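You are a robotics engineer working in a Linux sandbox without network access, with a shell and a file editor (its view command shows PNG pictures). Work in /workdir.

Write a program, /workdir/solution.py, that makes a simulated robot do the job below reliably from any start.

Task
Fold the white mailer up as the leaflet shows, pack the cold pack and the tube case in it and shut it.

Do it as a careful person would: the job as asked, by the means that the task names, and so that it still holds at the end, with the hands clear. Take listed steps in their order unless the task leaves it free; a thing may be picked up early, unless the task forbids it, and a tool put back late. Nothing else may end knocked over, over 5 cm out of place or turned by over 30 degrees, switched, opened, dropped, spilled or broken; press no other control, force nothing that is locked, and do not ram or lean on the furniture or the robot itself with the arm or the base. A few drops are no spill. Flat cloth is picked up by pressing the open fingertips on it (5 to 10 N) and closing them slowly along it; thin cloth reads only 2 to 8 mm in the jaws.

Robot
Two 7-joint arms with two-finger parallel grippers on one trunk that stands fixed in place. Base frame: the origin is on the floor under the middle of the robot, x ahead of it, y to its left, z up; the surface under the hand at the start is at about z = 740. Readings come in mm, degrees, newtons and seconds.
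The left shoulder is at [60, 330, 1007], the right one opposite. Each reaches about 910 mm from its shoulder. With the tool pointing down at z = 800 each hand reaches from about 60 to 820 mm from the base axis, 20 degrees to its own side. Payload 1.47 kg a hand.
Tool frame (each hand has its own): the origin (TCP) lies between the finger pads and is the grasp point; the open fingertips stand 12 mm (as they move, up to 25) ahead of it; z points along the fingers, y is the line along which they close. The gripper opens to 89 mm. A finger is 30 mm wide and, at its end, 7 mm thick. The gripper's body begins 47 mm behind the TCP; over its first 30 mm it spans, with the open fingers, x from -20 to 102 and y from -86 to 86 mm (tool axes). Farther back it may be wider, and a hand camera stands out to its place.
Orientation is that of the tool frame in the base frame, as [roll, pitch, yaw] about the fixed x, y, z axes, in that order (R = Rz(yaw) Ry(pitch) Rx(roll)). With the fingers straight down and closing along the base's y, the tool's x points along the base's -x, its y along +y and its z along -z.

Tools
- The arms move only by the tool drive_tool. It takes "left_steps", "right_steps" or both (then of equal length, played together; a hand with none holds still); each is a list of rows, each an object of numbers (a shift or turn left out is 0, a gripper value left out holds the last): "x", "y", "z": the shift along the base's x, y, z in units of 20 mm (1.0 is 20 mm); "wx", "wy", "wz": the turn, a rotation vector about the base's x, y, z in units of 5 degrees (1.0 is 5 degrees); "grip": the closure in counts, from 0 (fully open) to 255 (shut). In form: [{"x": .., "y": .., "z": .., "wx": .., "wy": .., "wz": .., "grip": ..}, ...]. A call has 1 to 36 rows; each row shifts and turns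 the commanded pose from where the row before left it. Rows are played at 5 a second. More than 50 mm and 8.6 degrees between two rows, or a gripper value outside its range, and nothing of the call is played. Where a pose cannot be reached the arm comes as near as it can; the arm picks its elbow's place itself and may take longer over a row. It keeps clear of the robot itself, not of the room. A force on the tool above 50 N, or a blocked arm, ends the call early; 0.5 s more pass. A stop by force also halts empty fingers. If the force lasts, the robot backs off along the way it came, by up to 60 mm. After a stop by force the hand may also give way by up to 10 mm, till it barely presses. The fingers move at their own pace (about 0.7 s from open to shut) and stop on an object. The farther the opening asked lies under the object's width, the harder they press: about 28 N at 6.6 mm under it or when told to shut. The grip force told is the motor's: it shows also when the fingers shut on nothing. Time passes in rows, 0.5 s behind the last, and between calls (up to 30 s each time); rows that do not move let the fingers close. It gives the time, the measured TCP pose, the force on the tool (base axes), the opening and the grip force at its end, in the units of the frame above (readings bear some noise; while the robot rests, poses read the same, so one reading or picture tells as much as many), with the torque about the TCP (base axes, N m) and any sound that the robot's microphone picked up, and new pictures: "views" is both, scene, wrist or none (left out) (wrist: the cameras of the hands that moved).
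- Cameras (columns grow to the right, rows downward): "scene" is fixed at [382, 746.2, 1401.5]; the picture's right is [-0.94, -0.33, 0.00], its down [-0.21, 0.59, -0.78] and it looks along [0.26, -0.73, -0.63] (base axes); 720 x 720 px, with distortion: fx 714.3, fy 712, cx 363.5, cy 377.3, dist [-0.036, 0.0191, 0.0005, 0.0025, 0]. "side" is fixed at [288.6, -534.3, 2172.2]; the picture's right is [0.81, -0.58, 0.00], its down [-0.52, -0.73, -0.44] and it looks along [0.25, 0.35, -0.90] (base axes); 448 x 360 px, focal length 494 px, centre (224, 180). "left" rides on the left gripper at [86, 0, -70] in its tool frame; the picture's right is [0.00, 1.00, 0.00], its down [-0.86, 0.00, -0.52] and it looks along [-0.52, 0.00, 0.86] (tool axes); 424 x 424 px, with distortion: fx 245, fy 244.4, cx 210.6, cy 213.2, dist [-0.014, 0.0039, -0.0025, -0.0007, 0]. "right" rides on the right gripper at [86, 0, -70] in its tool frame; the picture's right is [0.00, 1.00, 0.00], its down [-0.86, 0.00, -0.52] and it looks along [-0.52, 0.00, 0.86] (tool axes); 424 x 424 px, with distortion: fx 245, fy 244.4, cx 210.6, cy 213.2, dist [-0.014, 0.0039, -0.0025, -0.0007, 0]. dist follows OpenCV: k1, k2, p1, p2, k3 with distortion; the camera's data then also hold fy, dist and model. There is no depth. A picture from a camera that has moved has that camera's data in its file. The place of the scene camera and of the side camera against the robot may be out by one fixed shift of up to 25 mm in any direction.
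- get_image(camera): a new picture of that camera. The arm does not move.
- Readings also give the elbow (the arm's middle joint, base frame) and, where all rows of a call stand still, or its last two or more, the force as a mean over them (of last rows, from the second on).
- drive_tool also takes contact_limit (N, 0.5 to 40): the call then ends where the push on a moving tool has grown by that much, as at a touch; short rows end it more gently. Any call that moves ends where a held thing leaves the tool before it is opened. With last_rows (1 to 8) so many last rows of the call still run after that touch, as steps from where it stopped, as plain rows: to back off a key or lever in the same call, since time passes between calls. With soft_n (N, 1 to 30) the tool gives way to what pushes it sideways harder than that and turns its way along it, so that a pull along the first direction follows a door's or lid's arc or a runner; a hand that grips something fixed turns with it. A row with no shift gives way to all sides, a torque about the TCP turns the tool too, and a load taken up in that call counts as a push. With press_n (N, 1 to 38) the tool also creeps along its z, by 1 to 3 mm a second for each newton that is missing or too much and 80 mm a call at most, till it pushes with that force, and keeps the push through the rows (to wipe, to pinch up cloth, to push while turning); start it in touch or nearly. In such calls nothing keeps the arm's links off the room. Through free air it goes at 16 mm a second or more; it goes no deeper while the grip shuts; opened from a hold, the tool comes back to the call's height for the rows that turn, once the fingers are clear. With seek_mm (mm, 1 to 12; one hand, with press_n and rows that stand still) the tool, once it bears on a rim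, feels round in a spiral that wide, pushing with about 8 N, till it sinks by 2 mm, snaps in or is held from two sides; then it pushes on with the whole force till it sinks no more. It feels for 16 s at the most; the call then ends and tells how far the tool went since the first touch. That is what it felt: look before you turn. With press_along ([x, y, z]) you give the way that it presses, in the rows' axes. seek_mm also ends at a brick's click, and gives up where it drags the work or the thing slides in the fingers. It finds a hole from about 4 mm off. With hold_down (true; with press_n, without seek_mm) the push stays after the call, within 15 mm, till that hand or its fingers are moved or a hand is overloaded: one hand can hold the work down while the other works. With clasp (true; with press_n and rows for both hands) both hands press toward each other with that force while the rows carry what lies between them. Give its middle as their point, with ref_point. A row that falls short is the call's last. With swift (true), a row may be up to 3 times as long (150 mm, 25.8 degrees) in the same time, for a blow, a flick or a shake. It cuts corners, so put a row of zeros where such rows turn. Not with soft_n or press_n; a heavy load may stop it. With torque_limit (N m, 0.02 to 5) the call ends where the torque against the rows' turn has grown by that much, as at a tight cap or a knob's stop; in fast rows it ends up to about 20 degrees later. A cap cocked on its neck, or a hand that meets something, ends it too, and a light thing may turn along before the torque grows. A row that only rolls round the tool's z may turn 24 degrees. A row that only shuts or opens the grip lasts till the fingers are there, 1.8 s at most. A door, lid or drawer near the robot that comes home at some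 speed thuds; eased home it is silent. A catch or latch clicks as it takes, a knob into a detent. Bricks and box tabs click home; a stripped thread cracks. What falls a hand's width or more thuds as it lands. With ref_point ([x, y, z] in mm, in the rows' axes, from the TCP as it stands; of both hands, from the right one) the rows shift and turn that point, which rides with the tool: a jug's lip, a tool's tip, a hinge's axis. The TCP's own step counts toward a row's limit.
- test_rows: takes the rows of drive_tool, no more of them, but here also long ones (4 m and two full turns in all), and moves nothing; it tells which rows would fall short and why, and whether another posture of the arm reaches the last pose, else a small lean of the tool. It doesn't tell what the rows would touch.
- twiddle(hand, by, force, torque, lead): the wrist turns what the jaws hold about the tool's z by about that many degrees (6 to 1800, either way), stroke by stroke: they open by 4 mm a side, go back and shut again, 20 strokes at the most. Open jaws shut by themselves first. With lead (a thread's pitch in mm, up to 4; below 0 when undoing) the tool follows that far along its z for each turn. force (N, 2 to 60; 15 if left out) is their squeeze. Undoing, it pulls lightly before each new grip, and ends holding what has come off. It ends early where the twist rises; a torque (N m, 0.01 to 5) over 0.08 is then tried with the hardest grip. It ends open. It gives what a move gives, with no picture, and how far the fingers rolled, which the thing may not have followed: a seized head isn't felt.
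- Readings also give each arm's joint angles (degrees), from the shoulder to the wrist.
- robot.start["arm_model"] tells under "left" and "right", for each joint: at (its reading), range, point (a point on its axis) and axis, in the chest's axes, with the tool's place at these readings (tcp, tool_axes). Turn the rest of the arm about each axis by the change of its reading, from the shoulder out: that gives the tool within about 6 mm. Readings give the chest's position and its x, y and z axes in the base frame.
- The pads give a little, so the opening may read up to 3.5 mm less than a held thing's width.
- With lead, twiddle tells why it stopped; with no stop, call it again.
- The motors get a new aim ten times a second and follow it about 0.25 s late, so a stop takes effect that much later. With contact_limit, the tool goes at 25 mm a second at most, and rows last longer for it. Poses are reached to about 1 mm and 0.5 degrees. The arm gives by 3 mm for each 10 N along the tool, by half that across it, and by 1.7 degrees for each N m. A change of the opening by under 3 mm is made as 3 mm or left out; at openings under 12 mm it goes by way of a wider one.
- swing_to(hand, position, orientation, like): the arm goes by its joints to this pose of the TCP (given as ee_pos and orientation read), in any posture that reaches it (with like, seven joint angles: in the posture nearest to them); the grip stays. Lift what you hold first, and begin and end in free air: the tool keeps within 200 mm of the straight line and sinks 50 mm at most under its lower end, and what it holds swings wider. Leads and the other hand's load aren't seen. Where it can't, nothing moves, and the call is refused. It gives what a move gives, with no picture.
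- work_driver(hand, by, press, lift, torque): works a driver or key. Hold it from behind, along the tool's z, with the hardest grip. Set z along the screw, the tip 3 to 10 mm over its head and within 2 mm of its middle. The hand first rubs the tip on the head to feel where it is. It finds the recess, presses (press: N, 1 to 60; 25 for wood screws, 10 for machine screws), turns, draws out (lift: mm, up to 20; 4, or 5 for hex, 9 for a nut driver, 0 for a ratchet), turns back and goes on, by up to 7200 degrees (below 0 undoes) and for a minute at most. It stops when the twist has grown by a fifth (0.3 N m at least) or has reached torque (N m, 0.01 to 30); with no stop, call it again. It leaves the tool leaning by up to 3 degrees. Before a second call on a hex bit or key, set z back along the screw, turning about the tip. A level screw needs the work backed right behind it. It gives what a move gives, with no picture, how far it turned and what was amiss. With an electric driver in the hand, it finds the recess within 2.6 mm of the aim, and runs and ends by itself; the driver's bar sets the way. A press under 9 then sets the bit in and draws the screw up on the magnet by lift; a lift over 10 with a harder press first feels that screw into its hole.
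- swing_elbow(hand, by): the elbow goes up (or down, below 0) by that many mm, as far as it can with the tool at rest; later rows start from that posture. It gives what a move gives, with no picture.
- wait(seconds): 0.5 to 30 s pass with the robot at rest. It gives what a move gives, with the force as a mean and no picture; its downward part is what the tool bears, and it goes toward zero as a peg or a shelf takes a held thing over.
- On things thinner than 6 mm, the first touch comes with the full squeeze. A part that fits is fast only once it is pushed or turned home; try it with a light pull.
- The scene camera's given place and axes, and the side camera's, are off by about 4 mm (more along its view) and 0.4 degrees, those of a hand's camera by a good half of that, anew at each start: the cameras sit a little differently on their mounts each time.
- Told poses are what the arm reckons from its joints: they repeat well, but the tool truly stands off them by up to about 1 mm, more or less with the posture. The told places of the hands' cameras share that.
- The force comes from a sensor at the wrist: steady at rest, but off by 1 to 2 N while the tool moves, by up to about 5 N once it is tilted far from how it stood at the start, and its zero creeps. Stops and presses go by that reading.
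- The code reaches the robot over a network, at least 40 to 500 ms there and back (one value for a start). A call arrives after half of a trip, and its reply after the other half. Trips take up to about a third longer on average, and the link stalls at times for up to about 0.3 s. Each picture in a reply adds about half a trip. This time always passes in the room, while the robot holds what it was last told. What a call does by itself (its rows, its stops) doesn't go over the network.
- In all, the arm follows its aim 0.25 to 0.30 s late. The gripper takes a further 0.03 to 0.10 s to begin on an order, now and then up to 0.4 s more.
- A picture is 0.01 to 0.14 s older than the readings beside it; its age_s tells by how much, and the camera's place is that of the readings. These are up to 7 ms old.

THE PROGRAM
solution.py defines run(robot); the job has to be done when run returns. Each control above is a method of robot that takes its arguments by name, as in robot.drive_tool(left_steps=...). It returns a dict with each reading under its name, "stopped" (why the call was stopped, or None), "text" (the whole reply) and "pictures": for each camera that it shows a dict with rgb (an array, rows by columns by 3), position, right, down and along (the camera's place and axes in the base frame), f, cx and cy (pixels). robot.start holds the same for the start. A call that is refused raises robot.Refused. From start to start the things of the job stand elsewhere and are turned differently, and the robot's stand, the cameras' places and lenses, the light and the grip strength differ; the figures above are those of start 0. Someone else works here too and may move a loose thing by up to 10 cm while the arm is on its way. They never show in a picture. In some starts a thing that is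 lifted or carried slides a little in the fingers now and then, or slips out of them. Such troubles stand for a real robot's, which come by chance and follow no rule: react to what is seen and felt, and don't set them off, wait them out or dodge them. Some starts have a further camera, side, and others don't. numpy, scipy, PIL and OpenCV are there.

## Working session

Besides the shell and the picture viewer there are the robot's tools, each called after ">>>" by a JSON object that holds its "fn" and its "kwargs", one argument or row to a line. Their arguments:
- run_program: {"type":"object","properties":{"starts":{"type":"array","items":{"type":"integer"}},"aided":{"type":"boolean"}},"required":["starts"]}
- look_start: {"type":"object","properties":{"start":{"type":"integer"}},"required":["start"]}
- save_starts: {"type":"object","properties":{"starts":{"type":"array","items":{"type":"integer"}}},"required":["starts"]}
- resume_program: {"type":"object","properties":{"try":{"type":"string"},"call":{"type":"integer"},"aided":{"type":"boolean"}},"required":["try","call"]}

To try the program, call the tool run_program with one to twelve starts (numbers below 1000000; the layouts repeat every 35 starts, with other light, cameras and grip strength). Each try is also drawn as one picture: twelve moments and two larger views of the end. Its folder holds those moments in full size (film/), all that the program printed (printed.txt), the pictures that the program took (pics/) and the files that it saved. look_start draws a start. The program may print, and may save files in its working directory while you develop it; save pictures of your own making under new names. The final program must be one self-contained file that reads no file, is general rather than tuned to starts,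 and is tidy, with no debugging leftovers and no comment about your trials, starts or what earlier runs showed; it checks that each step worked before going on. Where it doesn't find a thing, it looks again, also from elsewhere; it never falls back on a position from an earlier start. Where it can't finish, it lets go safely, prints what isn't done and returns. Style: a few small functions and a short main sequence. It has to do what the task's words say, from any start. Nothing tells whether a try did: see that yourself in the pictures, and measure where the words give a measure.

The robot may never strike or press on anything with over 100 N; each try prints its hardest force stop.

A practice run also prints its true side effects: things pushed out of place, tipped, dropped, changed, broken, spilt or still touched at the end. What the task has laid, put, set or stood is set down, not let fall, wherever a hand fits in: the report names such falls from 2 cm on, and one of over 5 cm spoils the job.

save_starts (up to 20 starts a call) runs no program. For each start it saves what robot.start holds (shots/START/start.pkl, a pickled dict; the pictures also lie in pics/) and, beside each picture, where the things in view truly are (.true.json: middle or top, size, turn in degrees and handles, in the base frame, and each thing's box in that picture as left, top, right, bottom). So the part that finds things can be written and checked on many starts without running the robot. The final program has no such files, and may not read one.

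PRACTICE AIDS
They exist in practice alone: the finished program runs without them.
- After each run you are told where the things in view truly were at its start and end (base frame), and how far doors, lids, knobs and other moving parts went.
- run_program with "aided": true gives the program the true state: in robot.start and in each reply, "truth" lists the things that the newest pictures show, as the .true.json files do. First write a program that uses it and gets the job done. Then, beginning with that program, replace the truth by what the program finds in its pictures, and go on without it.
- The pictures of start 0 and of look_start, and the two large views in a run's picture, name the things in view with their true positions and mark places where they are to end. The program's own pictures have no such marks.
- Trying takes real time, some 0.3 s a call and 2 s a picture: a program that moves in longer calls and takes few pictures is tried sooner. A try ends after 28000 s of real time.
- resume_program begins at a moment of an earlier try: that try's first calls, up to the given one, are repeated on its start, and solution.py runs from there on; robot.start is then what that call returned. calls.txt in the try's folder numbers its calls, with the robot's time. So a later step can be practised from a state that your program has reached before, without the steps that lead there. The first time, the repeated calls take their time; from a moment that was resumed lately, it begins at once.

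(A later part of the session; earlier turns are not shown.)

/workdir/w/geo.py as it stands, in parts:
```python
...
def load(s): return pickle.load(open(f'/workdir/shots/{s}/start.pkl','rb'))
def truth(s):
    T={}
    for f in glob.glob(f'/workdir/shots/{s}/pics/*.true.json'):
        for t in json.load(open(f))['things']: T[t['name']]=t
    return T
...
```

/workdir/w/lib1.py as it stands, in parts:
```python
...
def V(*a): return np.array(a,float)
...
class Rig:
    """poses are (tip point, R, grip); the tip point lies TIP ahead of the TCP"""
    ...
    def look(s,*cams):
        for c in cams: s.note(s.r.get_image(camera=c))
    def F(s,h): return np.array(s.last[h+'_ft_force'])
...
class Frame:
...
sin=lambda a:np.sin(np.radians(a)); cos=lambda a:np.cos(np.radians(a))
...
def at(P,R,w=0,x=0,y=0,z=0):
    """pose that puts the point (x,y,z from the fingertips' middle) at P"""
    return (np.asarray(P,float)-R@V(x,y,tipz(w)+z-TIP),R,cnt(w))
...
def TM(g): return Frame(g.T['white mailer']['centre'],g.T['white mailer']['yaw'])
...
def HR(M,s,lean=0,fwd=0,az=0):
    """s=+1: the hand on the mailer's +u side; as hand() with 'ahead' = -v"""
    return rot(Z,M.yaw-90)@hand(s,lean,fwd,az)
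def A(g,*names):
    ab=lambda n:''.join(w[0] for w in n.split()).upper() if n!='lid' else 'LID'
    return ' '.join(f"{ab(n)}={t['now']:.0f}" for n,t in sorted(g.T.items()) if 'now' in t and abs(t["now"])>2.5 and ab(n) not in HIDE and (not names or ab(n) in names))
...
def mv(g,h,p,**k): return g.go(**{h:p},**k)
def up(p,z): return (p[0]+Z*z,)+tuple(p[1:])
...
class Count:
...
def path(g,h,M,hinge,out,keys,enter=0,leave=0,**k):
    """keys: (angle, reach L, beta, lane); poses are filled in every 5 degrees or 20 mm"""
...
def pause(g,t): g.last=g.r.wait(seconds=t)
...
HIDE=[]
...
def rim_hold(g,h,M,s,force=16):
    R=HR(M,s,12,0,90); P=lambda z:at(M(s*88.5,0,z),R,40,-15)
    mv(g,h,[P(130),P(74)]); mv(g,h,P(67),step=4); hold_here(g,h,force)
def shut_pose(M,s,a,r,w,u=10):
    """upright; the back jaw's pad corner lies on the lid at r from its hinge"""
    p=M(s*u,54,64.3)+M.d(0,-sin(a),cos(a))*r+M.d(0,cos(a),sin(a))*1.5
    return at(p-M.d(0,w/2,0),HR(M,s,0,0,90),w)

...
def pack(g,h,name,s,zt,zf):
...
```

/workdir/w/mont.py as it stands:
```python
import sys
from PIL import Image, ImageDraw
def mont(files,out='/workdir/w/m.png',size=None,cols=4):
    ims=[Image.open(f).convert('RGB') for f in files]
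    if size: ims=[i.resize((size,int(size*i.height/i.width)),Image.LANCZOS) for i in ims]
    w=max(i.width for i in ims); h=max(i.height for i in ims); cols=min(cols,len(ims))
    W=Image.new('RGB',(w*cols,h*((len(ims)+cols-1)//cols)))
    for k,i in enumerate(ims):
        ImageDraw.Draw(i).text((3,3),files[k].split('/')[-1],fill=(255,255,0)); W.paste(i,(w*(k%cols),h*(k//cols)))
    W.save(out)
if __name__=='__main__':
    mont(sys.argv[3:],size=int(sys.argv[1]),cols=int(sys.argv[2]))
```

View /workdir/w/m.png

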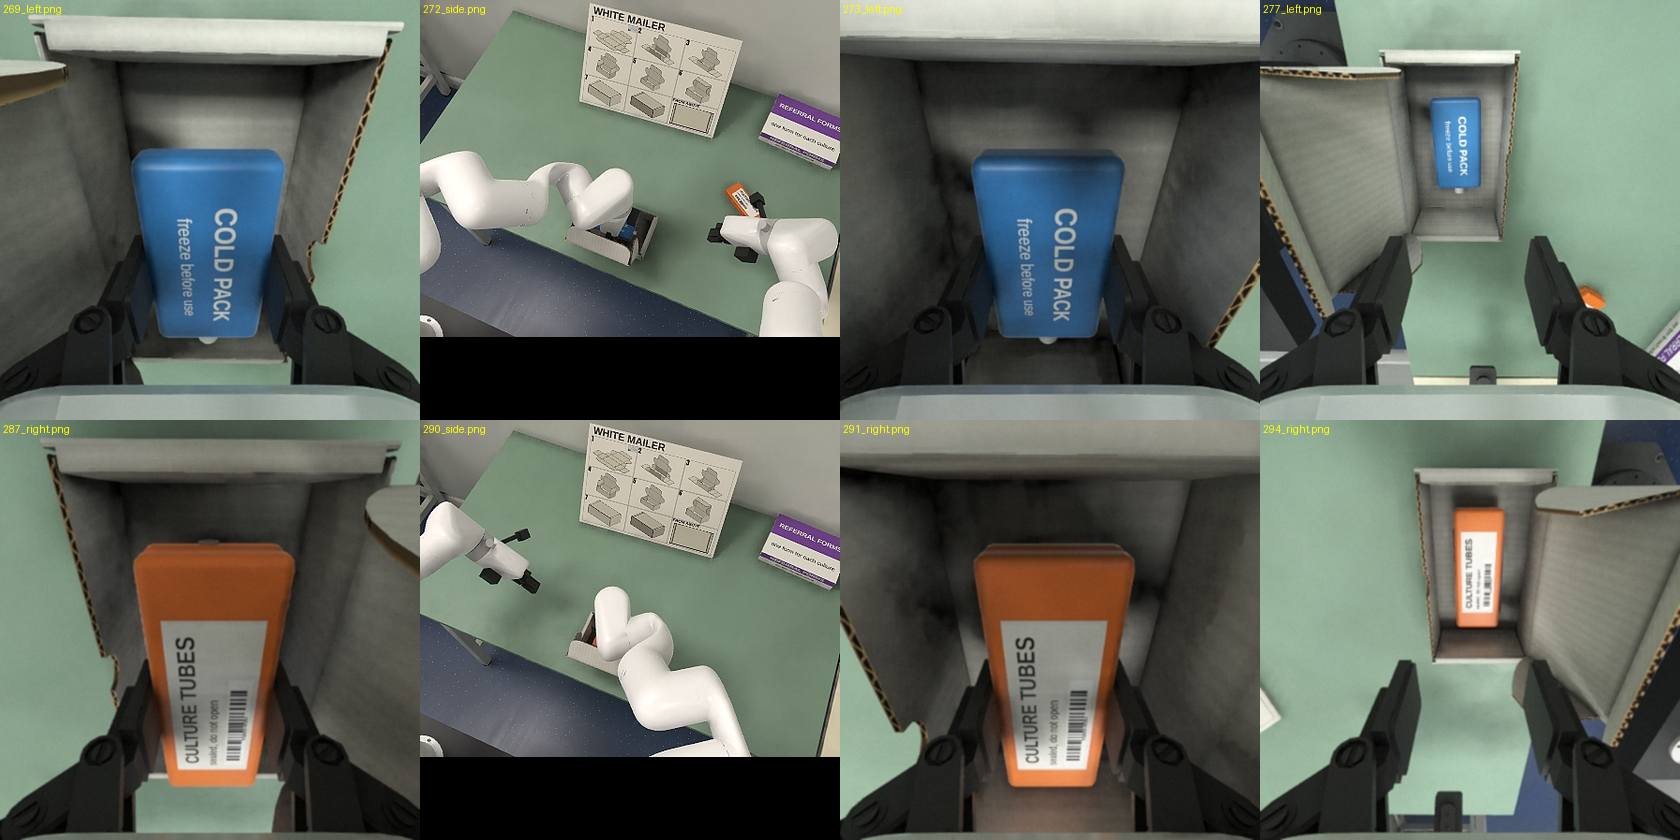

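```bash
cd /workdir
cat >> w/lib1.py <<'EOF'
def v_pose(M,s,a,th,d,tilt=0,more=0,u=10):
    e=lambda t:V(-sin(t),cos(t)); n=lambda t:V(cos(t),sin(t)); H=V(54,64.3)
    f=H+104.7*e(a)+d*e(a+th)+1.5*n(a+th)
    w=min(86,(1.5-(f-H)@n(a))/cos(a-tilt)+more); c=f+n(tilt)*w/2
    return at(M(s*u,c[0],c[1]),HR(M,s,0,tilt,90),w)
EOF
cat w/lib1.py > solution.py; cat >> solution.py <<'EOF'

def run(robot):
    HIDE.extend('LBE LFE LIW LOW LWT RBE RFE RIW ROW RWT'.split())
    g=Rig(Count(robot,249)); M=Frame((507,-4),91); s=-1; h='right'
    def R(t):
        g.T={}; g.look('scene','side',h); print(t,A(g),M.R.T@g.F(h),g.T['white mailer']['centre'],g.T['white mailer']['yaw'],g.r.n); return TM(g)
    rim_hold(g,'left',M,1); M=R('held')
    P=v_pose(M,s,-24,35,48,-24,14); mv(g,h,[(M(s*200,20,260),HR(M,s,10,-10,90),P[2]),up(P,50),P])
    for k in ((-24,58,44,-24,12),(-24,80,42,-24,10),(-24,100,41,-20,8),(-24,112,40,-15,3),(-12,112,40,-8),(0,112,40),(15,112,39),(30,112,38),(45,112,32),(55,112,28),(61,112,27),(66,112,26),(71,108,24)):
        mv(g,h,v_pose(M,s,*k),step=5,n=3); R(k)
    for k in ((80,60,66),(86,70,66),(90,75,66),(93,75,66)):
        mv(g,h,shut_pose(M,s,*k),step=5,n=3); R(k)
    mv(g,h,up(g.cmd[h],120),step=15); R('free'); pause(g,20); R('later')
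EOF
```

```text
(no output)
```

>>> {"fn": "resume_program", "kwargs": {
  "try": "046_start3",
  "call": 249,
  "aided": true
}}

```text
start 3: the program ran to its end; ended at 628 s after 60 calls; force stops 1, the hardest at 50 N; side effects: mailer lid is still touched; mailer flap is still touched; mailer right roll is still touched; picture: runs/047_start3/film.png
truly, at the start (base frame, mm): white mailer middle [531.0, 42.0, 741.0], turned -79.0 degrees; cold pack middle [663.0, 307.0, 748.0], turned -65.0 degrees; white mailer inside top [535.0, 43.0, 743.0], turned -79.0 degrees; tube case middle [711.0, -303.0, 751.0], turned -125.0 degrees
truly, at the end (base frame, mm): white mailer middle [512.0, -4.0, 741.0], turned 91.0 degrees; tube case middle [515.0, -6.0, 771.0], turned -88.0 degrees; white mailer lid middle [508.0, -4.0, 823.0], turned to 67.9 degrees (shut 90.0, open 0.0); white mailer right wall top middle [510.0, 86.0, 805.0], turned to 80.4 degrees (shut 90.0, open 0.0); white mailer tuck flap middle [559.0, -3.0, 814.0], turned to 105.6 degrees (shut 90.0, open 0.0); white mailer right outer wall middle [510.0, 90.0, 773.0], turned to 89.7 degrees (shut 90.0, open 0.0); white mailer front wall middle [566.0, -2.0, 773.0], turned to 89.9 degrees (shut 90.0, open 0.0); white mailer left lid wing middle [518.0, -81.0, 802.0], turned to 101.9 degrees (shut 90.0, open 0.0); white mailer left wall top middle [514.0, -94.0, 805.0], turned to 79.9 degrees (shut 90.0, open 0.0); white mailer back wall middle [458.0, -5.0, 773.0], turned to 91.1 degrees (shut 90.0, open 0.0); white mailer left inner wall middle [514.0, -90.0, 775.0], turned to 99.3 degrees (shut 90.0, open 0.0); white mailer left outer wall middle [514.0, -97.0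, 773.0], turned to 89.6 degrees (shut 90.0, open 0.0); leaflet middle [956.0, 64.0, 873.0], turned -85.0 degrees
truly, parts that move: white mailer front wall turns from 90 (shut) to 0 (open) degrees: 90.6 at the start, 89.6 to 90.6 on the way, 89.9 at the end; white mailer right inner wall turns from 90 (shut) to 0 (open) degrees: 99.4 at the start, 99.2 to 99.4 on the way, 99.2 at the end; white mailer right wall top turns from 90 (shut) to 0 (open) degrees: 79.8 at the start, 79.8 to 80.4 on the way, 80.4 at the end; white mailer right outer wall turns from 90 (shut) to 0 (open) degrees: 89.6 at the start, 89.6 to 90.4 on the way, 89.7 at the end; white mailer right back ear turns from 90 (shut) to 0 (open) degrees: 89.5 at the start, 89.5 to 90 on the way, 90 at the end; white mailer left lid wing turns from 90 (shut) to 0 (open) degrees: 93.1 at the start, 93.1 to 172 on the way, 101.9 at the end; white mailer left wall top turns from 90 (shut) to 0 (open) degrees: 79.9 at the start, 79.9 to 79.9 on the way, 79.9 at the end; white mailer right lid wing turns from 90 (shut) to 0 (open) degrees: 92.9 at the start, 92.7 to 92.9 on the way, 92.7 at the end
held BW=89 FW=90 LLW=102 LID=-24 RLW=93 TF=59 [-0.4  0.2 -0.1] [507.0, -4.0, 741.0] 91.0 255
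(-24, 58, 44, -24, 12) BW=89 FW=90 LLW=102 LID=-22 RLW=93 TF=59 [-0.5  0.  -0.5] [507.0, -4.0, 741.0] 91.0 260
(-24, 80, 42, -24, 10) BW=90 FW=90 LLW=102 LID=-18 RLW=93 TF=74 [0.  0.2 0.4] [507.0, -4.0, 741.0] 91.0 264
(-24, 100, 41, -20, 8) BW=90 FW=90 LLW=102 LID=-18 TF=96 [ 0.5 -0.4  1.6] [507.0, -4.0, 741.0] 91.0 268
(-24, 112, 40, -15, 3) BW=90 FW=90 LLW=102 LID=-18 TF=111 [-0.3  0.3  3.1] [507.0, -4.0, 741.0] 91.0 272
(-12, 112, 40, -8) BW=90 FW=90 LLW=102 LID=-8 TF=111 [-0.7  0.   2.5] [507.0, -4.0, 741.0] 91.0 276
(0, 112, 40) BW=91 FW=90 LLW=102 LID=4 TF=112 [-0.4  0.1  2.4] [507.0, -4.0, 741.0] 91.0 280
(15, 112, 39) BW=91 FW=90 LLW=102 LID=18 TF=111 [-0.2 -0.6  2.3] [508.0, -4.0, 741.0] 91.0 284
(30, 112, 38) BW=91 FW=90 LLW=102 LID=26 TF=111 [-0.3 -0.2  3.4] [508.0, -4.0, 741.0] 91.0 288
(45, 112, 32) BW=91 FW=90 LLW=102 LID=41 TF=110 [ 0.5 -0.7  5.4] [508.0, -4.0, 741.0] 91.0 292
(55, 112, 28) BW=91 FW=90 LLW=102 LID=50 TF=108 [-0.8 -1.8  6.6] [508.0, -4.0, 741.0] 91.0 296
(61, 112, 27) BW=91 FW=90 LLW=102 LID=56 TF=110 [-0.8 -1.4  6.5] [508.0, -4.0, 741.0] 91.0 300
(66, 112, 26) BW=91 FW=90 LLW=102 LID=61 TF=108 [ 0.1 -2.3  4.6] [508.0, -4.0, 741.0] 91.0 304
(71, 108, 24) BW=91 FW=90 LLW=102 LID=58 TF=105 [-4.1  0.6 10.7] [508.0, -4.0, 741.0] 91.0 308
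STOP stopped in row 5 (left hand): the force on the tool passed its limit at 50 N (the readings are from after the stop); the commanded pose is now the measured one
ABORT t 627.9 stop stopped in row 5 (left hand): the force on the tool passed its limit at 50 N (the readings are from after the stop); the commanded pose is now the measured one
   left [508.6  99.  803.7] cmd [505.2  99.  803.1] F [-0.4  1.4  1.8] w 40.1 [ 15  15   8 126  17  36 101]
   right [526.6 -12.  812.6] cmd [526.6 -12.  812.6] F [ 1.7 -0.9  3.1] w 67.3 [ -8  39  50 101 -34  58 144]
```

```bash
cd /workdir; python3 w/mont.py 420 4 $(ls runs/047_start3/pics/*right.png | sort | tail -8)
```

```text
(no output)
```

View /workdir/w/m.png

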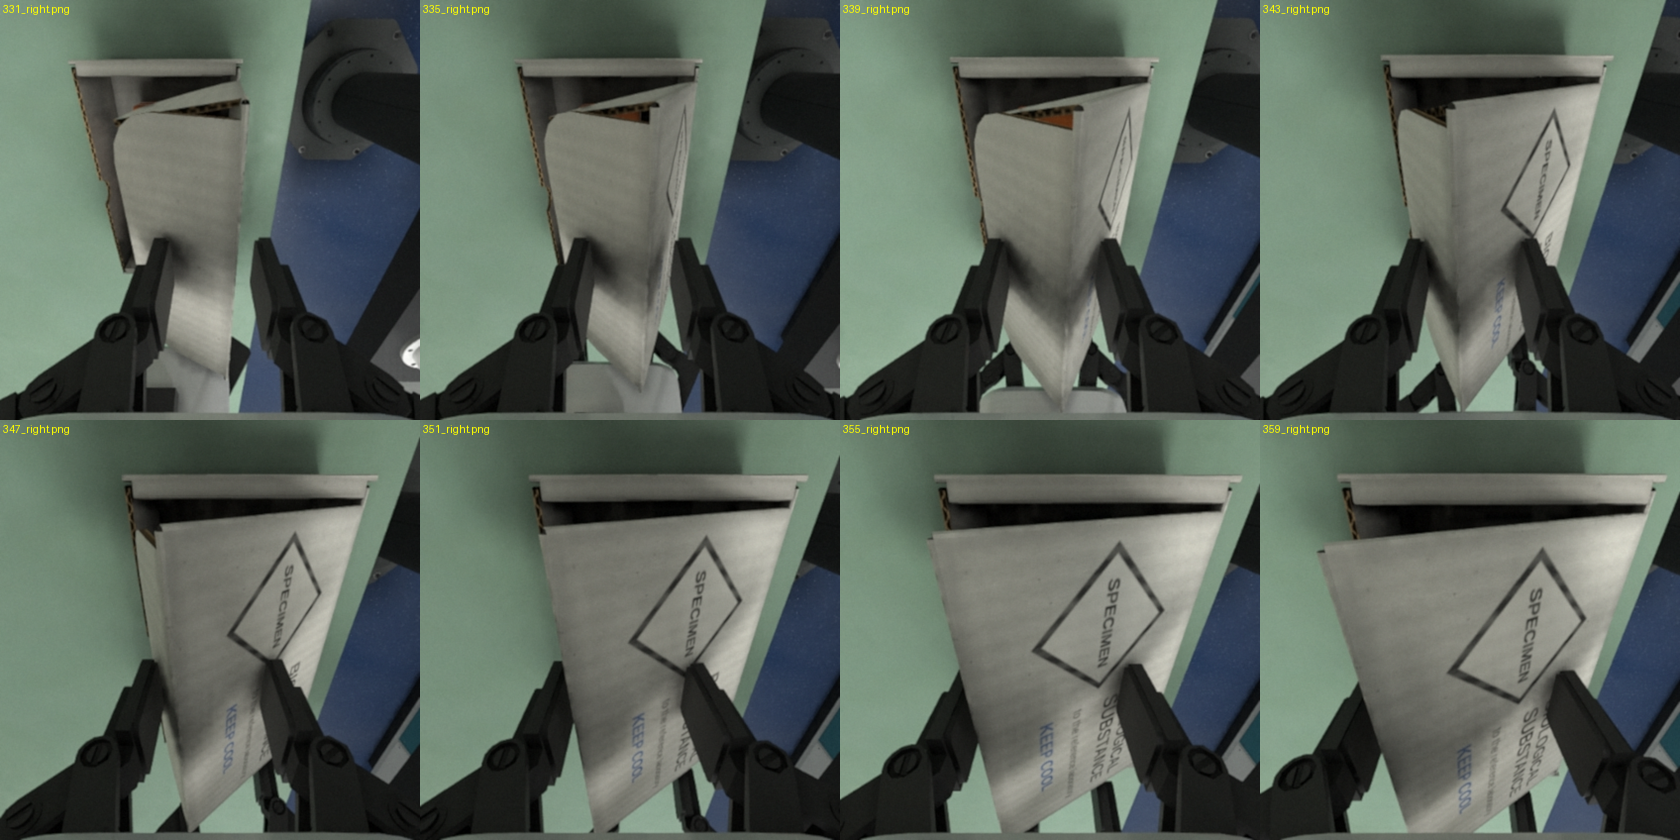

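```bash
cd /workdir
cat w/lib1.py > solution.py; cat >> solution.py <<'EOF'

def run(robot):
    HIDE.extend('LBE LFE LIW LOW LWT RBE RFE RIW ROW RWT'.split())
    g=Rig(Count(robot,292)); M=Frame((508,-4),91); s=-1; h='right'
    def R(t):
        g.T={}; g.look('scene','side',h); print(t,A(g),M.R.T@g.F(h),M.R.T@g.F('left'),g.T['white mailer']['centre'],g.T['white mailer']['yaw'],g.r.n); return TM(g)
    for k in ((50,54,50),(56,52,50),(62,52,50),(68,52,50),(73,56,50),(78,66,50),(83,78,50),(87,88,50),(90,92,50),(92,92,50),(94,92,50)):
        mv(g,h,shut_pose(M,s,*k),step=5,n=3); R(k)
    mv(g,h,up(g.cmd[h],120),step=15); R('free'); pause(g,20); R('later')
EOF
```

```text
(no output)
```

>>> {"fn": "resume_program", "kwargs": {
  "try": "047_start3",
  "call": 292,
  "aided": true
}}

```text
start 3: the program ran to its end; ended at 677 s after 53 calls; force stops 0; side effects: mailer right roll is still touched; picture: runs/048_start3/film.png
truly, at the start (base frame, mm): white mailer middle [531.0, 42.0, 741.0], turned -79.0 degrees; cold pack middle [663.0, 307.0, 748.0], turned -65.0 degrees; white mailer inside top [535.0, 43.0, 743.0], turned -79.0 degrees; tube case middle [711.0, -303.0, 751.0], turned -125.0 degrees
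truly, at the end (base frame, mm): white mailer middle [508.0, -5.0, 741.0], turned 91.0 degrees; cold pack middle [511.0, -4.0, 751.0], turned -88.0 degrees; tube case middle [511.0, -7.0, 771.0], turned -89.0 degrees; white mailer right wall top middle [508.0, 85.0, 805.0], turned to 80.4 degrees (shut 90.0, open 0.0); white mailer right lid wing middle [506.0, 76.0, 779.0], turned to 92.7 degrees (shut 90.0, open 0.0); white mailer right outer wall middle [508.0, 89.0, 773.0], turned to 90.4 degrees (shut 90.0, open 0.0); white mailer right inner wall middle [508.0, 81.0, 775.0], turned to 98.9 degrees (shut 90.0, open 0.0); white mailer lid middle [508.0, -5.0, 802.0], turned to 91.3 degrees (shut 90.0, open 0.0); white mailer tuck flap middle [560.0, -4.0, 772.0], turned to 88.2 degrees (shut 90.0, open 0.0); white mailer back wall middle [455.0, -5.0, 773.0], turned to 91.0 degrees (shut 90.0, open 0.0); white mailer front wall middle [563.0, -4.0, 773.0], turned to 89.3 degrees (shut 90.0, open 0.0); white mailer left wall top middle [509.0, -95.0, 805.0], turned to 79.9 degrees (shut 90.0, open 0.0); white mailer left lid wing middle [508.0, -82.0, 780.0], turned to 101.9 degrees (shut 90.0, open 0.0); white mailer left inner wall middle [509.0, -91.0, 775.0], turned to 99.3 degrees (shut 90.0, open 0.0); white mailer left outer wall middle [509.0, -98.0, 773.0], turned to 89.6 degrees (shut 90.0, open 0.0); white mailer left back ear middle [480.0, -95.0, 771.0], turned to 89.5 degrees (shut 90.0, open 0.0)
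truly, parts that move: white mailer left wall top turns from 90 (shut) to 0 (open) degrees: 79.9 at the start, 79.9 to 79.9 on the way, 79.9 at the end; white mailer right wall top turns from 90 (shut) to 0 (open) degrees: 79.9 at the start, 79.9 to 80.4 on the way, 80.4 at the end; white mailer right lid wing turns from 90 (shut) to 0 (open) degrees: 92.7 at the start, 92.7 to 92.7 on the way, 92.7 at the end; white mailer left lid wing turns from 90 (shut) to 0 (open) degrees: 102 at the start, 101.9 to 102 on the way, 101.9 at the end; white mailer left outer wall turns from 90 (shut) to 0 (open) degrees: 89.6 at the start, 89.6 to 89.6 on the way, 89.6 at the end; white mailer right outer wall turns from 90 (shut) to 0 (open) degrees: 89.6 at the start, 89.6 to 90.4 on the way, 90.4 at the end; white mailer right front ear turns from 90 (shut) to 0 (open) degrees: 89.5 at the start, 89.5 to 90 on the way, 90 at the end; white mailer left inner wall turns from 90 (shut) to 0 (open) degrees: 99.3 at the start, 99.3 to 99.3 on the way, 99.3 at the end
(50, 54, 50) BW=91 FW=90 LLW=102 LID=46 RLW=93 TF=112 [ 0.9 -1.7  6.8] [ 1.9  2.4 15. ] [508.0, -4.0, 741.0] 91.0 296
(56, 52, 50) BW=91 FW=90 LLW=102 LID=52 RLW=93 TF=112 [-0.1 -1.5  7. ] [ 1.9  2.8 15.4] [508.0, -4.0, 741.0] 91.0 300
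(62, 52, 50) BW=91 FW=90 LLW=102 LID=59 RLW=93 TF=113 [ 0.8 -1.6  6.2] [ 1.9  2.2 14.9] [508.0, -4.0, 741.0] 91.0 304
(68, 52, 50) BW=91 FW=90 LLW=102 LID=64 RLW=93 TF=110 [ 1.1 -1.9  6.2] [ 1.9  2.4 15. ] [508.0, -4.0, 741.0] 91.0 308
(73, 56, 50) BW=91 FW=90 LLW=102 LID=71 RLW=93 TF=104 [0.6 0.2 4.4] [ 1.7  2.2 14.8] [508.0, -4.0, 741.0] 91.0 312
STOP stopped in row 3 (right hand): the held thing left the tool; the commanded pose is now the measured one
(78, 66, 50) BW=91 FW=90 LLW=102 LID=79 RLW=93 TF=99 [-0.3  0.2 -0.8] [ 1.7  2.  14.7] [508.0, -4.0, 741.0] 91.0 317
(83, 78, 50) BW=91 FW=90 LLW=102 LID=82 RLW=93 TF=97 [0.4 1.2 1.1] [ 1.6  2.  15. ] [508.0, -4.0, 741.0] 91.0 321
(87, 88, 50) BW=91 FW=89 LLW=102 LID=86 RLW=93 TF=94 [-0.7  1.   1. ] [ 1.6  1.9 14.8] [508.0, -4.0, 741.0] 91.0 325
(90, 92, 50) BW=91 FW=89 LLW=102 LID=89 RLW=93 TF=91 [0.  1.  1.2] [ 1.4  2.  15.9] [508.0, -4.0, 741.0] 91.0 329
(92, 92, 50) BW=91 FW=89 LLW=102 LID=91 RLW=93 TF=88 [-0.  -0.7  0.9] [ 1.2  1.8 15.9] [508.0, -5.0, 741.0] 91.0 333
(94, 92, 50) FW=89 LLW=102 LID=91 RLW=93 TF=88 [-1.4  0.4  4.3] [ 1.1  1.5 15.9] [508.0, -5.0, 741.0] 91.0 337
free BW=91 FW=89 LLW=102 LID=91 RLW=93 TF=88 [-0.3  0.  -0.9] [ 1.   1.7 16.1] [508.0, -5.0, 741.0] 91.0 341
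later BW=91 FW=89 LLW=102 LID=91 RLW=93 TF=88 [-0.3 -0.1 -0.9] [ 1.2  1.3 15.8] [508.0, -5.0, 741.0] 91.0 345
```

```bash
cd /workdir
cat w/geo.py; python3 -c "
import pickle,json,numpy as np
s=pickle.load(open('shots/3/start.pkl','rb')); print(s.keys()); print({k:(v if k!='rgb' else v.shape) for k,v in s['pictures']['left'].items()}); print(s['pictures'].keys())
for i in range(35):
    s=pickle.load(open(f'shots/{i}/start.pkl','rb')); T={}
    for c in s['pictures']:
        for t in json.load(open(f'shots/{i}/pics/000_{c}.true.json'))['things']: T[t['name']]=t
    f=lambda n:(str([int(x) for x in T[n]['centre'][:2]])+' %d'%T[n]['yaw']) if n in T else '-'
    print(i,f('white mailer'),T['white mailer']['foot_top_z'][0],'|',f('cold pack'),'|',f('tube case'),'|',f('leaflet'),'|',np.round(s['pictures']['scene']['position']).astype(int),np.round(s['chest axes'][0][1],3),[n for n in T if n not in('white mailer','cold pack','tube case','leaflet','white mailer inside')])
"; ls runs/046_start3/pics | head -5
```

```text
import numpy as np, cv2, pickle, json, glob
def load(s): return pickle.load(open(f'/workdir/shots/{s}/start.pkl','rb'))
def truth(s):
    T={}
    for f in glob.glob(f'/workdir/shots/{s}/pics/*.true.json'):
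        for t in json.load(open(f))['things']: T[t['name']]=t
    return T
def K(p): return np.array([[p['f'],0,p['cx']],[0,p.get('fy',p['f']),p['cy']],[0,0,1.]])
def D(p): return np.array(p.get('dist',np.zeros(5)),float)
def Rm(p): return np.array([p['right'],p['down'],p['along']],float)
def proj(p,X):
    X=np.asarray(X,float).reshape(-1,3)
    c=(X-np.array(p['position']))@Rm(p).T
    x=c[:,0]/c[:,2]; y=c[:,1]/c[:,2]; k1,k2,p1,p2,k3=D(p); r=x*x+y*y
    g=1+k1*r+k2*r*r+k3*r**3
    xd=x*g+2*p1*x*y+p2*(r+2*x*x); yd=y*g+p1*(r+2*y*y)+2*p2*x*y
    return np.stack([p['f']*xd+p['cx'],p.get('fy',p['f'])*yd+p['cy']],1)
def ray(p,uv):
    n=cv2.undistortPoints(np.asarray(uv,float).reshape(-1,1,2),K(p),D(p)).reshape(-1,2)
    return np.c_[n,np.ones(len(n))]@Rm(p)
def onplane(p,uv,z):
    r=ray(p,uv); o=np.array(p['position']); return o+r*((z-o[2])/r[:,2])[:,None]
def ortho(p,z,x0,x1,y0,y1,res):
    xs=np.arange(x1,x0,-res); ys=np.arange(y1,y0,-res)
    X,Y=np.meshgrid(xs,ys,indexing='ij')
    uv=proj(p,np.stack([X,Y,np.full_like(X,z)],-1)).reshape(X.shape+(2,)).astype(np.float32)
    return cv2.remap(p['rgb'],uv[...,0],uv[...,1],cv2.INTER_CUBIC)
def loadpic(path):
    from PIL import Image
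    p=json.load(open(path[:-4]+'.json')); p['rgb']=np.array(Image.open(path).convert('RGB')); return p
dict_keys(['stopped', 'text', 'time_s', 'left_ee_pos', 'left_orientation', 'left_ft_force', 'left_moment', 'left_grip_width', 'left_grasp_force', 'left_joint angles', 'left_elbow', 'right_ee_pos', 'right_orientation', 'right_ft_force', 'right_moment', 'right_grip_width', 'right_grasp_force', 'right_joint angles', 'right_elbow', 'chest position', 'chest axes', 'pictures', 'arm_model'])
{'position': array([ 255.3,  616.6, 1107.7]), 'right': array([ 6.e-04,  1.e+00, -3.e-04]), 'down': array([ 8.567e-01, -3.000e-04,  5.157e-01]), 'along': array([ 5.157e-01, -6.000e-04, -8.567e-01]), 'f': 245.0, 'cx': 210.6, 'cy': 213.2, 'fy': 244.4, 'dist': array([-0.014 ,  0.0039, -0.0025, -0.0007,  0.    ]), 'model': 'radial', 'age_s': 0.118, 'rgb': (424, 424, 3)}
dict_keys(['scene', 'right', 'left', 'side'])
0 [611, 19] -121 740.0 | [626, 385] -86 | [694, -342] 102 | - | [ 382  746 1402] 0.0 ['white mailer front wall', 'white mailer left front ear', 'white mailer right front ear', 'white mailer left outer wall', 'white mailer left wall top', 'white mailer right outer wall', 'white mailer left inner wall', 'white mailer right wall top', 'white mailer back wall', 'white mailer right inner wall', 'white mailer left back ear']
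1 [579, 51] -106 740.0 | [712, 316] -44 | [606, -307] -138 | - | [ 418  477 1593] 0.0 ['white mailer right inner wall', 'white mailer right front ear', 'white mailer right wall top', 'white mailer right outer wall', 'white mailer right back ear', 'white mailer front wall', 'white mailer left front ear', 'white mailer back wall', 'white mailer right lid wing', 'white mailer left outer wall', 'white mailer left wall top', 'white mailer left inner wall']
2 [548, -116] 146 740.0 | [652, 297] -84 | [652, -489] -12 | - | [  299 -1267  1653] 0.0 ['white mailer right front ear', 'white mailer right wall top', 'white mailer right inner wall', 'white mailer right outer wall', 'white mailer front wall', 'white mailer right back ear', 'white mailer back wall', 'white mailer right lid wing', 'white mailer left front ear', 'white mailer left outer wall', 'white mailer lid', 'white mailer left back ear']
3 [531, 42] -79 740.0 | [663, 307] -65 | [711, -303] -125 | - | [ 145  610 1728] 0.0 []
4 [406, -47] -76 740.0 | [601, 326] 172 | [483, -349] -6 | - | [ 312  668 1384] 0.0 ['white mailer right inner wall', 'white mailer right wall top', 'white mailer right front ear', 'white mailer right outer wall', 'white mailer left outer wall', 'white mailer left wall top', 'white mailer left inner wall', 'white mailer left back ear', 'white mailer left front ear', 'white mailer right back ear', 'white mailer front wall', 'white mailer back wall']
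5 [650, 33] 43 740.0 | [618, 392] -128 | [654, -267] -60 | - | [ 319  911 1770] 0.0 ['white mailer tuck flap', 'white mailer left lid wing', 'white mailer lid', 'white mailer left back ear', 'white mailer back wall', 'white mailer right lid wing', 'white mailer right back ear', 'white mailer left outer wall', 'white mailer left wall top', 'white mailer left inner wall']
6 [684, -31] 70 740.0 | [783, 398] -28 | [761, -389] -24 | - | [ 382  731 1783] 0.0 []
7 [562, 83] -76 740.0 | [565, 458] -33 | [501, -209] -155 | - | [  72 1439 1733] 0.0 ['white mailer left inner wall', 'white mailer left wall top', 'white mailer left outer wall', 'white mailer left front ear', 'white mailer left back ear', 'white mailer front wall', 'white mailer left lid wing', 'white mailer back wall', 'white mailer right front ear', 'white mailer lid', 'white mailer right outer wall', 'white mailer right wall top']
8 [583, -54] 85 740.0 | [612, 337] -103 | [522, -424] -34 | - | [ 311  664 1427] 0.0 ['white mailer right lid wing', 'white mailer right back ear', 'white mailer left lid wing', 'white mailer left back ear', 'white mailer right inner wall', 'white mailer right wall top', 'white mailer right outer wall', 'white mailer left inner wall', 'white mailer left wall top', 'white mailer lid', 'white mailer left outer wall', 'white mailer tuck flap']
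9 [547, 40] -167 740.0 | [568, 473] 62 | [490, -265] -57 | - | [ 274  852 1332] 0.0 ['white mailer right lid wing', 'white mailer right back ear', 'white mailer front wall', 'white mailer right front ear', 'white mailer lid', 'white mailer tuck flap', 'white mailer right wall top', 'white mailer right outer wall', 'white mailer right inner wall', 'white mailer back wall', 'white mailer left front ear', 'white mailer left lid wing']
10 [595, -65] -15 740.0 | [500, 402] 35 | [563, -236] 158 | - | [ 172 1048 1549] 0.0 ['white mailer left front ear', 'white mailer front wall', 'white mailer right front ear', 'white mailer left outer wall', 'white mailer left wall top', 'white mailer left lid wing', 'white mailer left inner wall', 'white mailer left back ear', 'white mailer right outer wall', 'white mailer back wall', 'white mailer right wall top', 'white mailer tuck flap']
11 [609, -3] 128 740.0 | [677, 482] -105 | [716, -322] -71 | - | [ 400  834 1427] 0.0 ['white mailer right inner wall', 'white mailer right wall top', 'white mailer right outer wall', 'white mailer right front ear', 'white mailer right back ear', 'white mailer right lid wing', 'white mailer front wall', 'white mailer back wall', 'white mailer lid', 'white mailer tuck flap', 'white mailer left front ear']
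12 [679, 142] 47 740.0 | [628, 465] -71 | [647, -162] -98 | - | [ 420  744 1524] 0.0 ['white mailer left lid wing', 'white mailer tuck flap', 'white mailer lid', 'white mailer left back ear', 'white mailer back wall', 'white mailer right lid wing', 'white mailer left outer wall', 'white mailer left wall top', 'white mailer left inner wall']
13 [672, 162] 73 740.0 | [608, 381] -117 | [581, -244] 96 | - | [ 163  898 1990] 0.0 ['white mailer left inner wall', 'white mailer left wall top', 'white mailer left back ear', 'white mailer left lid wing', 'white mailer left outer wall', 'white mailer left front ear']
14 [544, 140] -49 740.0 | [458, 399] -68 | [620, -237] 170 | - | [ 419  873 1334] 0.0 ['white mailer left inner wall', 'white mailer left wall top', 'white mailer left back ear', 'white mailer left outer wall', 'white mailer left lid wing', 'white mailer left front ear', 'white mailer back wall', 'white mailer lid', 'white mailer front wall', 'white mailer right front ear', 'white mailer tuck flap', 'white mailer right outer wall']
15 [551, 55] -73 740.0 | [526, 420] 115 | [595, -252] -88 | - | [ 266  802 1330] 0.0 ['white mailer right front ear', 'white mailer right inner wall', 'white mailer right wall top', 'white mailer right outer wall', 'white mailer left inner wall', 'white mailer left wall top', 'white mailer left outer wall', 'white mailer left front ear', 'white mailer right back ear', 'white mailer front wall', 'white mailer left back ear', 'white mailer back wall']
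16 [596, 60] -57 740.0 | [667, 372] 65 | [564, -367] 56 | - | [ 262 -714 1350] 0.0 ['white mailer left inner wall', 'white mailer left wall top', 'white mailer left outer wall', 'white mailer left back ear', 'white mailer left front ear', 'white mailer left lid wing', 'white mailer right front ear', 'white mailer back wall', 'white mailer front wall', 'white mailer lid', 'white mailer right outer wall', 'white mailer right wall top']
17 [589, 20] -102 740.0 | [727, 368] 61 | [561, -279] 98 | - | [ 312  731 1651] 0.0 ['white mailer right front ear', 'white mailer right wall top', 'white mailer right inner wall', 'white mailer right outer wall', 'white mailer front wall', 'white mailer right back ear', 'white mailer left front ear']
18 [506, -104] -45 740.0 | [507, 259] -35 | [466, -376] -128 | - | [ 120  556 1368] 0.0 ['white mailer left back ear', 'white mailer left lid wing', 'white mailer left inner wall', 'white mailer left wall top', 'white mailer left outer wall', 'white mailer back wall', 'white mailer lid', 'white mailer front wall', 'white mailer left front ear', 'white mailer right front ear', 'white mailer tuck flap', 'white mailer right outer wall']
19 [504, 97] -50 740.0 | [362, 359] -74 | [615, -329] -96 | - | [ 211  746 1438] 0.0 ['white mailer left inner wall', 'white mailer left wall top', 'white mailer left back ear', 'white mailer left outer wall', 'white mailer left lid wing', 'white mailer left front ear', 'white mailer back wall', 'white mailer lid', 'white mailer right front ear', 'white mailer front wall', 'white mailer tuck flap', 'white mailer right outer wall']
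20 [555, -69] -6 740.0 | [691, 354] 69 | [467, -400] 37 | - | [ 388  608 1567] 0.0 ['white mailer left lid wing', 'white mailer left back ear', 'white mailer lid', 'white mailer tuck flap', 'white mailer left front ear', 'white mailer back wall', 'white mailer left outer wall', 'white mailer left wall top', 'white mailer front wall', 'white mailer left inner wall', 'white mailer right lid wing', 'white mailer right back ear']
21 [659, -95] 123 740.0 | [669, 359] 60 | [573, -491] 174 | - | [ 323 -928 1855] 0.0 ['white mailer right inner wall', 'white mailer tuck flap', 'white mailer left lid wing', 'white mailer right wall top', 'white mailer lid', 'white mailer right outer wall', 'white mailer right back ear', 'white mailer left back ear', 'white mailer right lid wing', 'white mailer right front ear', 'white mailer back wall', 'white mailer left outer wall']
22 [523, 208] 130 740.0 | [442, 457] 105 | [444, -191] 165 | - | [ 323 -559 1416] 0.0 ['white mailer right inner wall', 'white mailer right front ear', 'white mailer right wall top', 'white mailer left lid wing', 'white mailer tuck flap', 'white mailer right outer wall', 'white mailer lid', 'white mailer left back ear', 'white mailer right back ear', 'white mailer back wall', 'white mailer front wall', 'white mailer right lid wing']
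23 [529, -8] 134 740.0 | [667, 195] -101 | [565, -421] 111 | - | [ 248 -766 1348] 0.0 ['white mailer right front ear', 'white mailer left lid wing', 'white mailer front wall', 'white mailer right wall top', 'white mailer right outer wall', 'white mailer tuck flap', 'white mailer right inner wall', 'white mailer left back ear', 'white mailer lid', 'white mailer back wall', 'white mailer left wall top', 'white mailer left inner wall']
24 [636, 158] 29 740.0 | [725, 523] -80 | [652, -31] 180 | - | [ 296 1025 1439] 0.0 ['white mailer left inner wall', 'white mailer left front ear', 'white mailer left wall top', 'white mailer left outer wall', 'white mailer left back ear', 'white mailer front wall', 'white mailer back wall', 'white mailer left lid wing']
25 [489, -24] -71 740.0 | [685, 270] -31 | [474, -330] -124 | - | [ 227  553 1463] 0.0 ['white mailer left inner wall', 'white mailer left wall top', 'white mailer left outer wall', 'white mailer left back ear', 'white mailer right front ear', 'white mailer left front ear', 'white mailer right outer wall', 'white mailer right wall top', 'white mailer right inner wall', 'white mailer front wall', 'white mailer left lid wing', 'white mailer back wall']
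26 [477, 80] -105 740.0 | [631, 398] -144 | [458, -292] -69 | - | [ 262 -647 1432] 0.0 ['white mailer left inner wall', 'white mailer left wall top', 'white mailer right inner wall', 'white mailer right wall top', 'white mailer right outer wall', 'white mailer left outer wall', 'white mailer right back ear', 'white mailer left back ear', 'white mailer right front ear', 'white mailer left front ear', 'white mailer right lid wing', 'white mailer back wall']
27 [475, 49] 173 740.0 | [650, 315] 96 | [575, -377] 68 | - | [  -6  882 1558] 0.0 ['white mailer lid', 'white mailer tuck flap', 'white mailer right lid wing', 'white mailer right front ear', 'white mailer front wall', 'white mailer back wall', 'white mailer left lid wing', 'white mailer right back ear', 'white mailer right outer wall', 'white mailer left back ear', 'white mailer right wall top', 'white mailer right inner wall']
28 [430, -35] -122 740.0 | [400, 400] -160 | [521, -292] -6 | - | [ 139  842 1851] 0.0 ['white mailer right lid wing', 'white mailer right back ear', 'white mailer lid', 'white mailer back wall', 'white mailer right outer wall', 'white mailer right wall top', 'white mailer tuck flap', 'white mailer right inner wall', 'white mailer left front ear', 'white mailer left inner wall', 'white mailer left wall top', 'white mailer left outer wall']
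29 [575, 196] 66 740.0 | [645, 515] 141 | [715, -132] -104 | - | [ 350  858 1435] 0.0 ['white mailer right lid wing', 'white mailer lid', 'white mailer tuck flap', 'white mailer right back ear', 'white mailer back wall', 'white mailer left lid wing', 'white mailer right outer wall', 'white mailer left back ear', 'white mailer right wall top', 'white mailer right inner wall', 'white mailer left outer wall', 'white mailer right front ear']
30 [569, 94] -95 740.0 | [680, 385] -93 | [726, -149] -37 | - | [  67 -522 1769] 0.0 []
31 [491, -47] -65 740.0 | [507, 357] 13 | [513, -368] -113 | - | [ 232  979 1602] 0.0 ['white mailer left wall top', 'white mailer left inner wall', 'white mailer left outer wall', 'white mailer left back ear', 'white mailer left front ear', 'white mailer left lid wing', 'white mailer right front ear', 'white mailer back wall', 'white mailer front wall', 'white mailer right outer wall', 'white mailer right wall top', 'white mailer right inner wall']
32 [637, -25] 145 740.0 | [731, 421] -67 | [776, -334] 155 | - | [ 414  817 1444] 0.0 ['white mailer right front ear', 'white mailer right inner wall', 'white mailer right wall top', 'white mailer right outer wall', 'white mailer front wall', 'white mailer right back ear', 'white mailer back wall', 'white mailer right lid wing', 'white mailer left front ear', 'white mailer lid', 'white mailer left outer wall']
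33 [512, 25] -114 740.0 | [600, 400] -18 | [730, -301] 87 | - | [ 197 -622 1698] 0.0 ['white mailer left front ear', 'white mailer front wall', 'white mailer left wall top', 'white mailer left outer wall', 'white mailer left inner wall', 'white mailer left back ear', 'white mailer right front ear', 'white mailer back wall']
34 [598, 111] 145 740.0 | [593, 363] 100 | [451, -317] 132 | - | [ 487 -688 1461] 0.0 ['white mailer tuck flap', 'white mailer lid', 'white mailer left lid wing', 'white mailer right inner wall', 'white mailer right front ear', 'white mailer right wall top', 'white mailer right lid wing', 'white mailer right outer wall', 'white mailer back wall', 'white mailer left back ear', 'white mailer right back ear', 'white mailer front wall']
252_scene.json
252_scene.png
255_scene.json
255_scene.png
257_scene.json
```

```bash
cd /workdir; cat > w/t1.py <<'EOF'
import sys; sys.path.insert(0,'w')
from geo import *
from PIL import Image
mx=0
for i in range(35):
    mx=max([mx]+[abs(t['now']) for t in truth(i).values() if 'now' in t])
print('max start angle',mx)
rows=[]
for i in (0,4,7,13,21,27):
    s=load(i); r=[]
    for c in ('scene','left','right'):
        im=s['pictures'][c]['rgb']; f=cv2.GaussianBlur(im.astype(np.float32),(0,0),0.7)
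        g=(f[...,1]-(f[...,0]+f[...,2])/2)/(f.sum(-1)/3+10)
        r+= [cv2.resize(im,(300,300),interpolation=cv2.INTER_AREA),cv2.resize(np.repeat(np.clip(128+g*600,0,255)[...,None],3,2).astype(np.uint8),(300,300),interpolation=cv2.INTER_AREA)]
    rows.append(np.hstack(r))
Image.fromarray(np.vstack(rows)).save('w/m.png')
EOF
python3 w/t1.py
```

```text
max start angle 0
```

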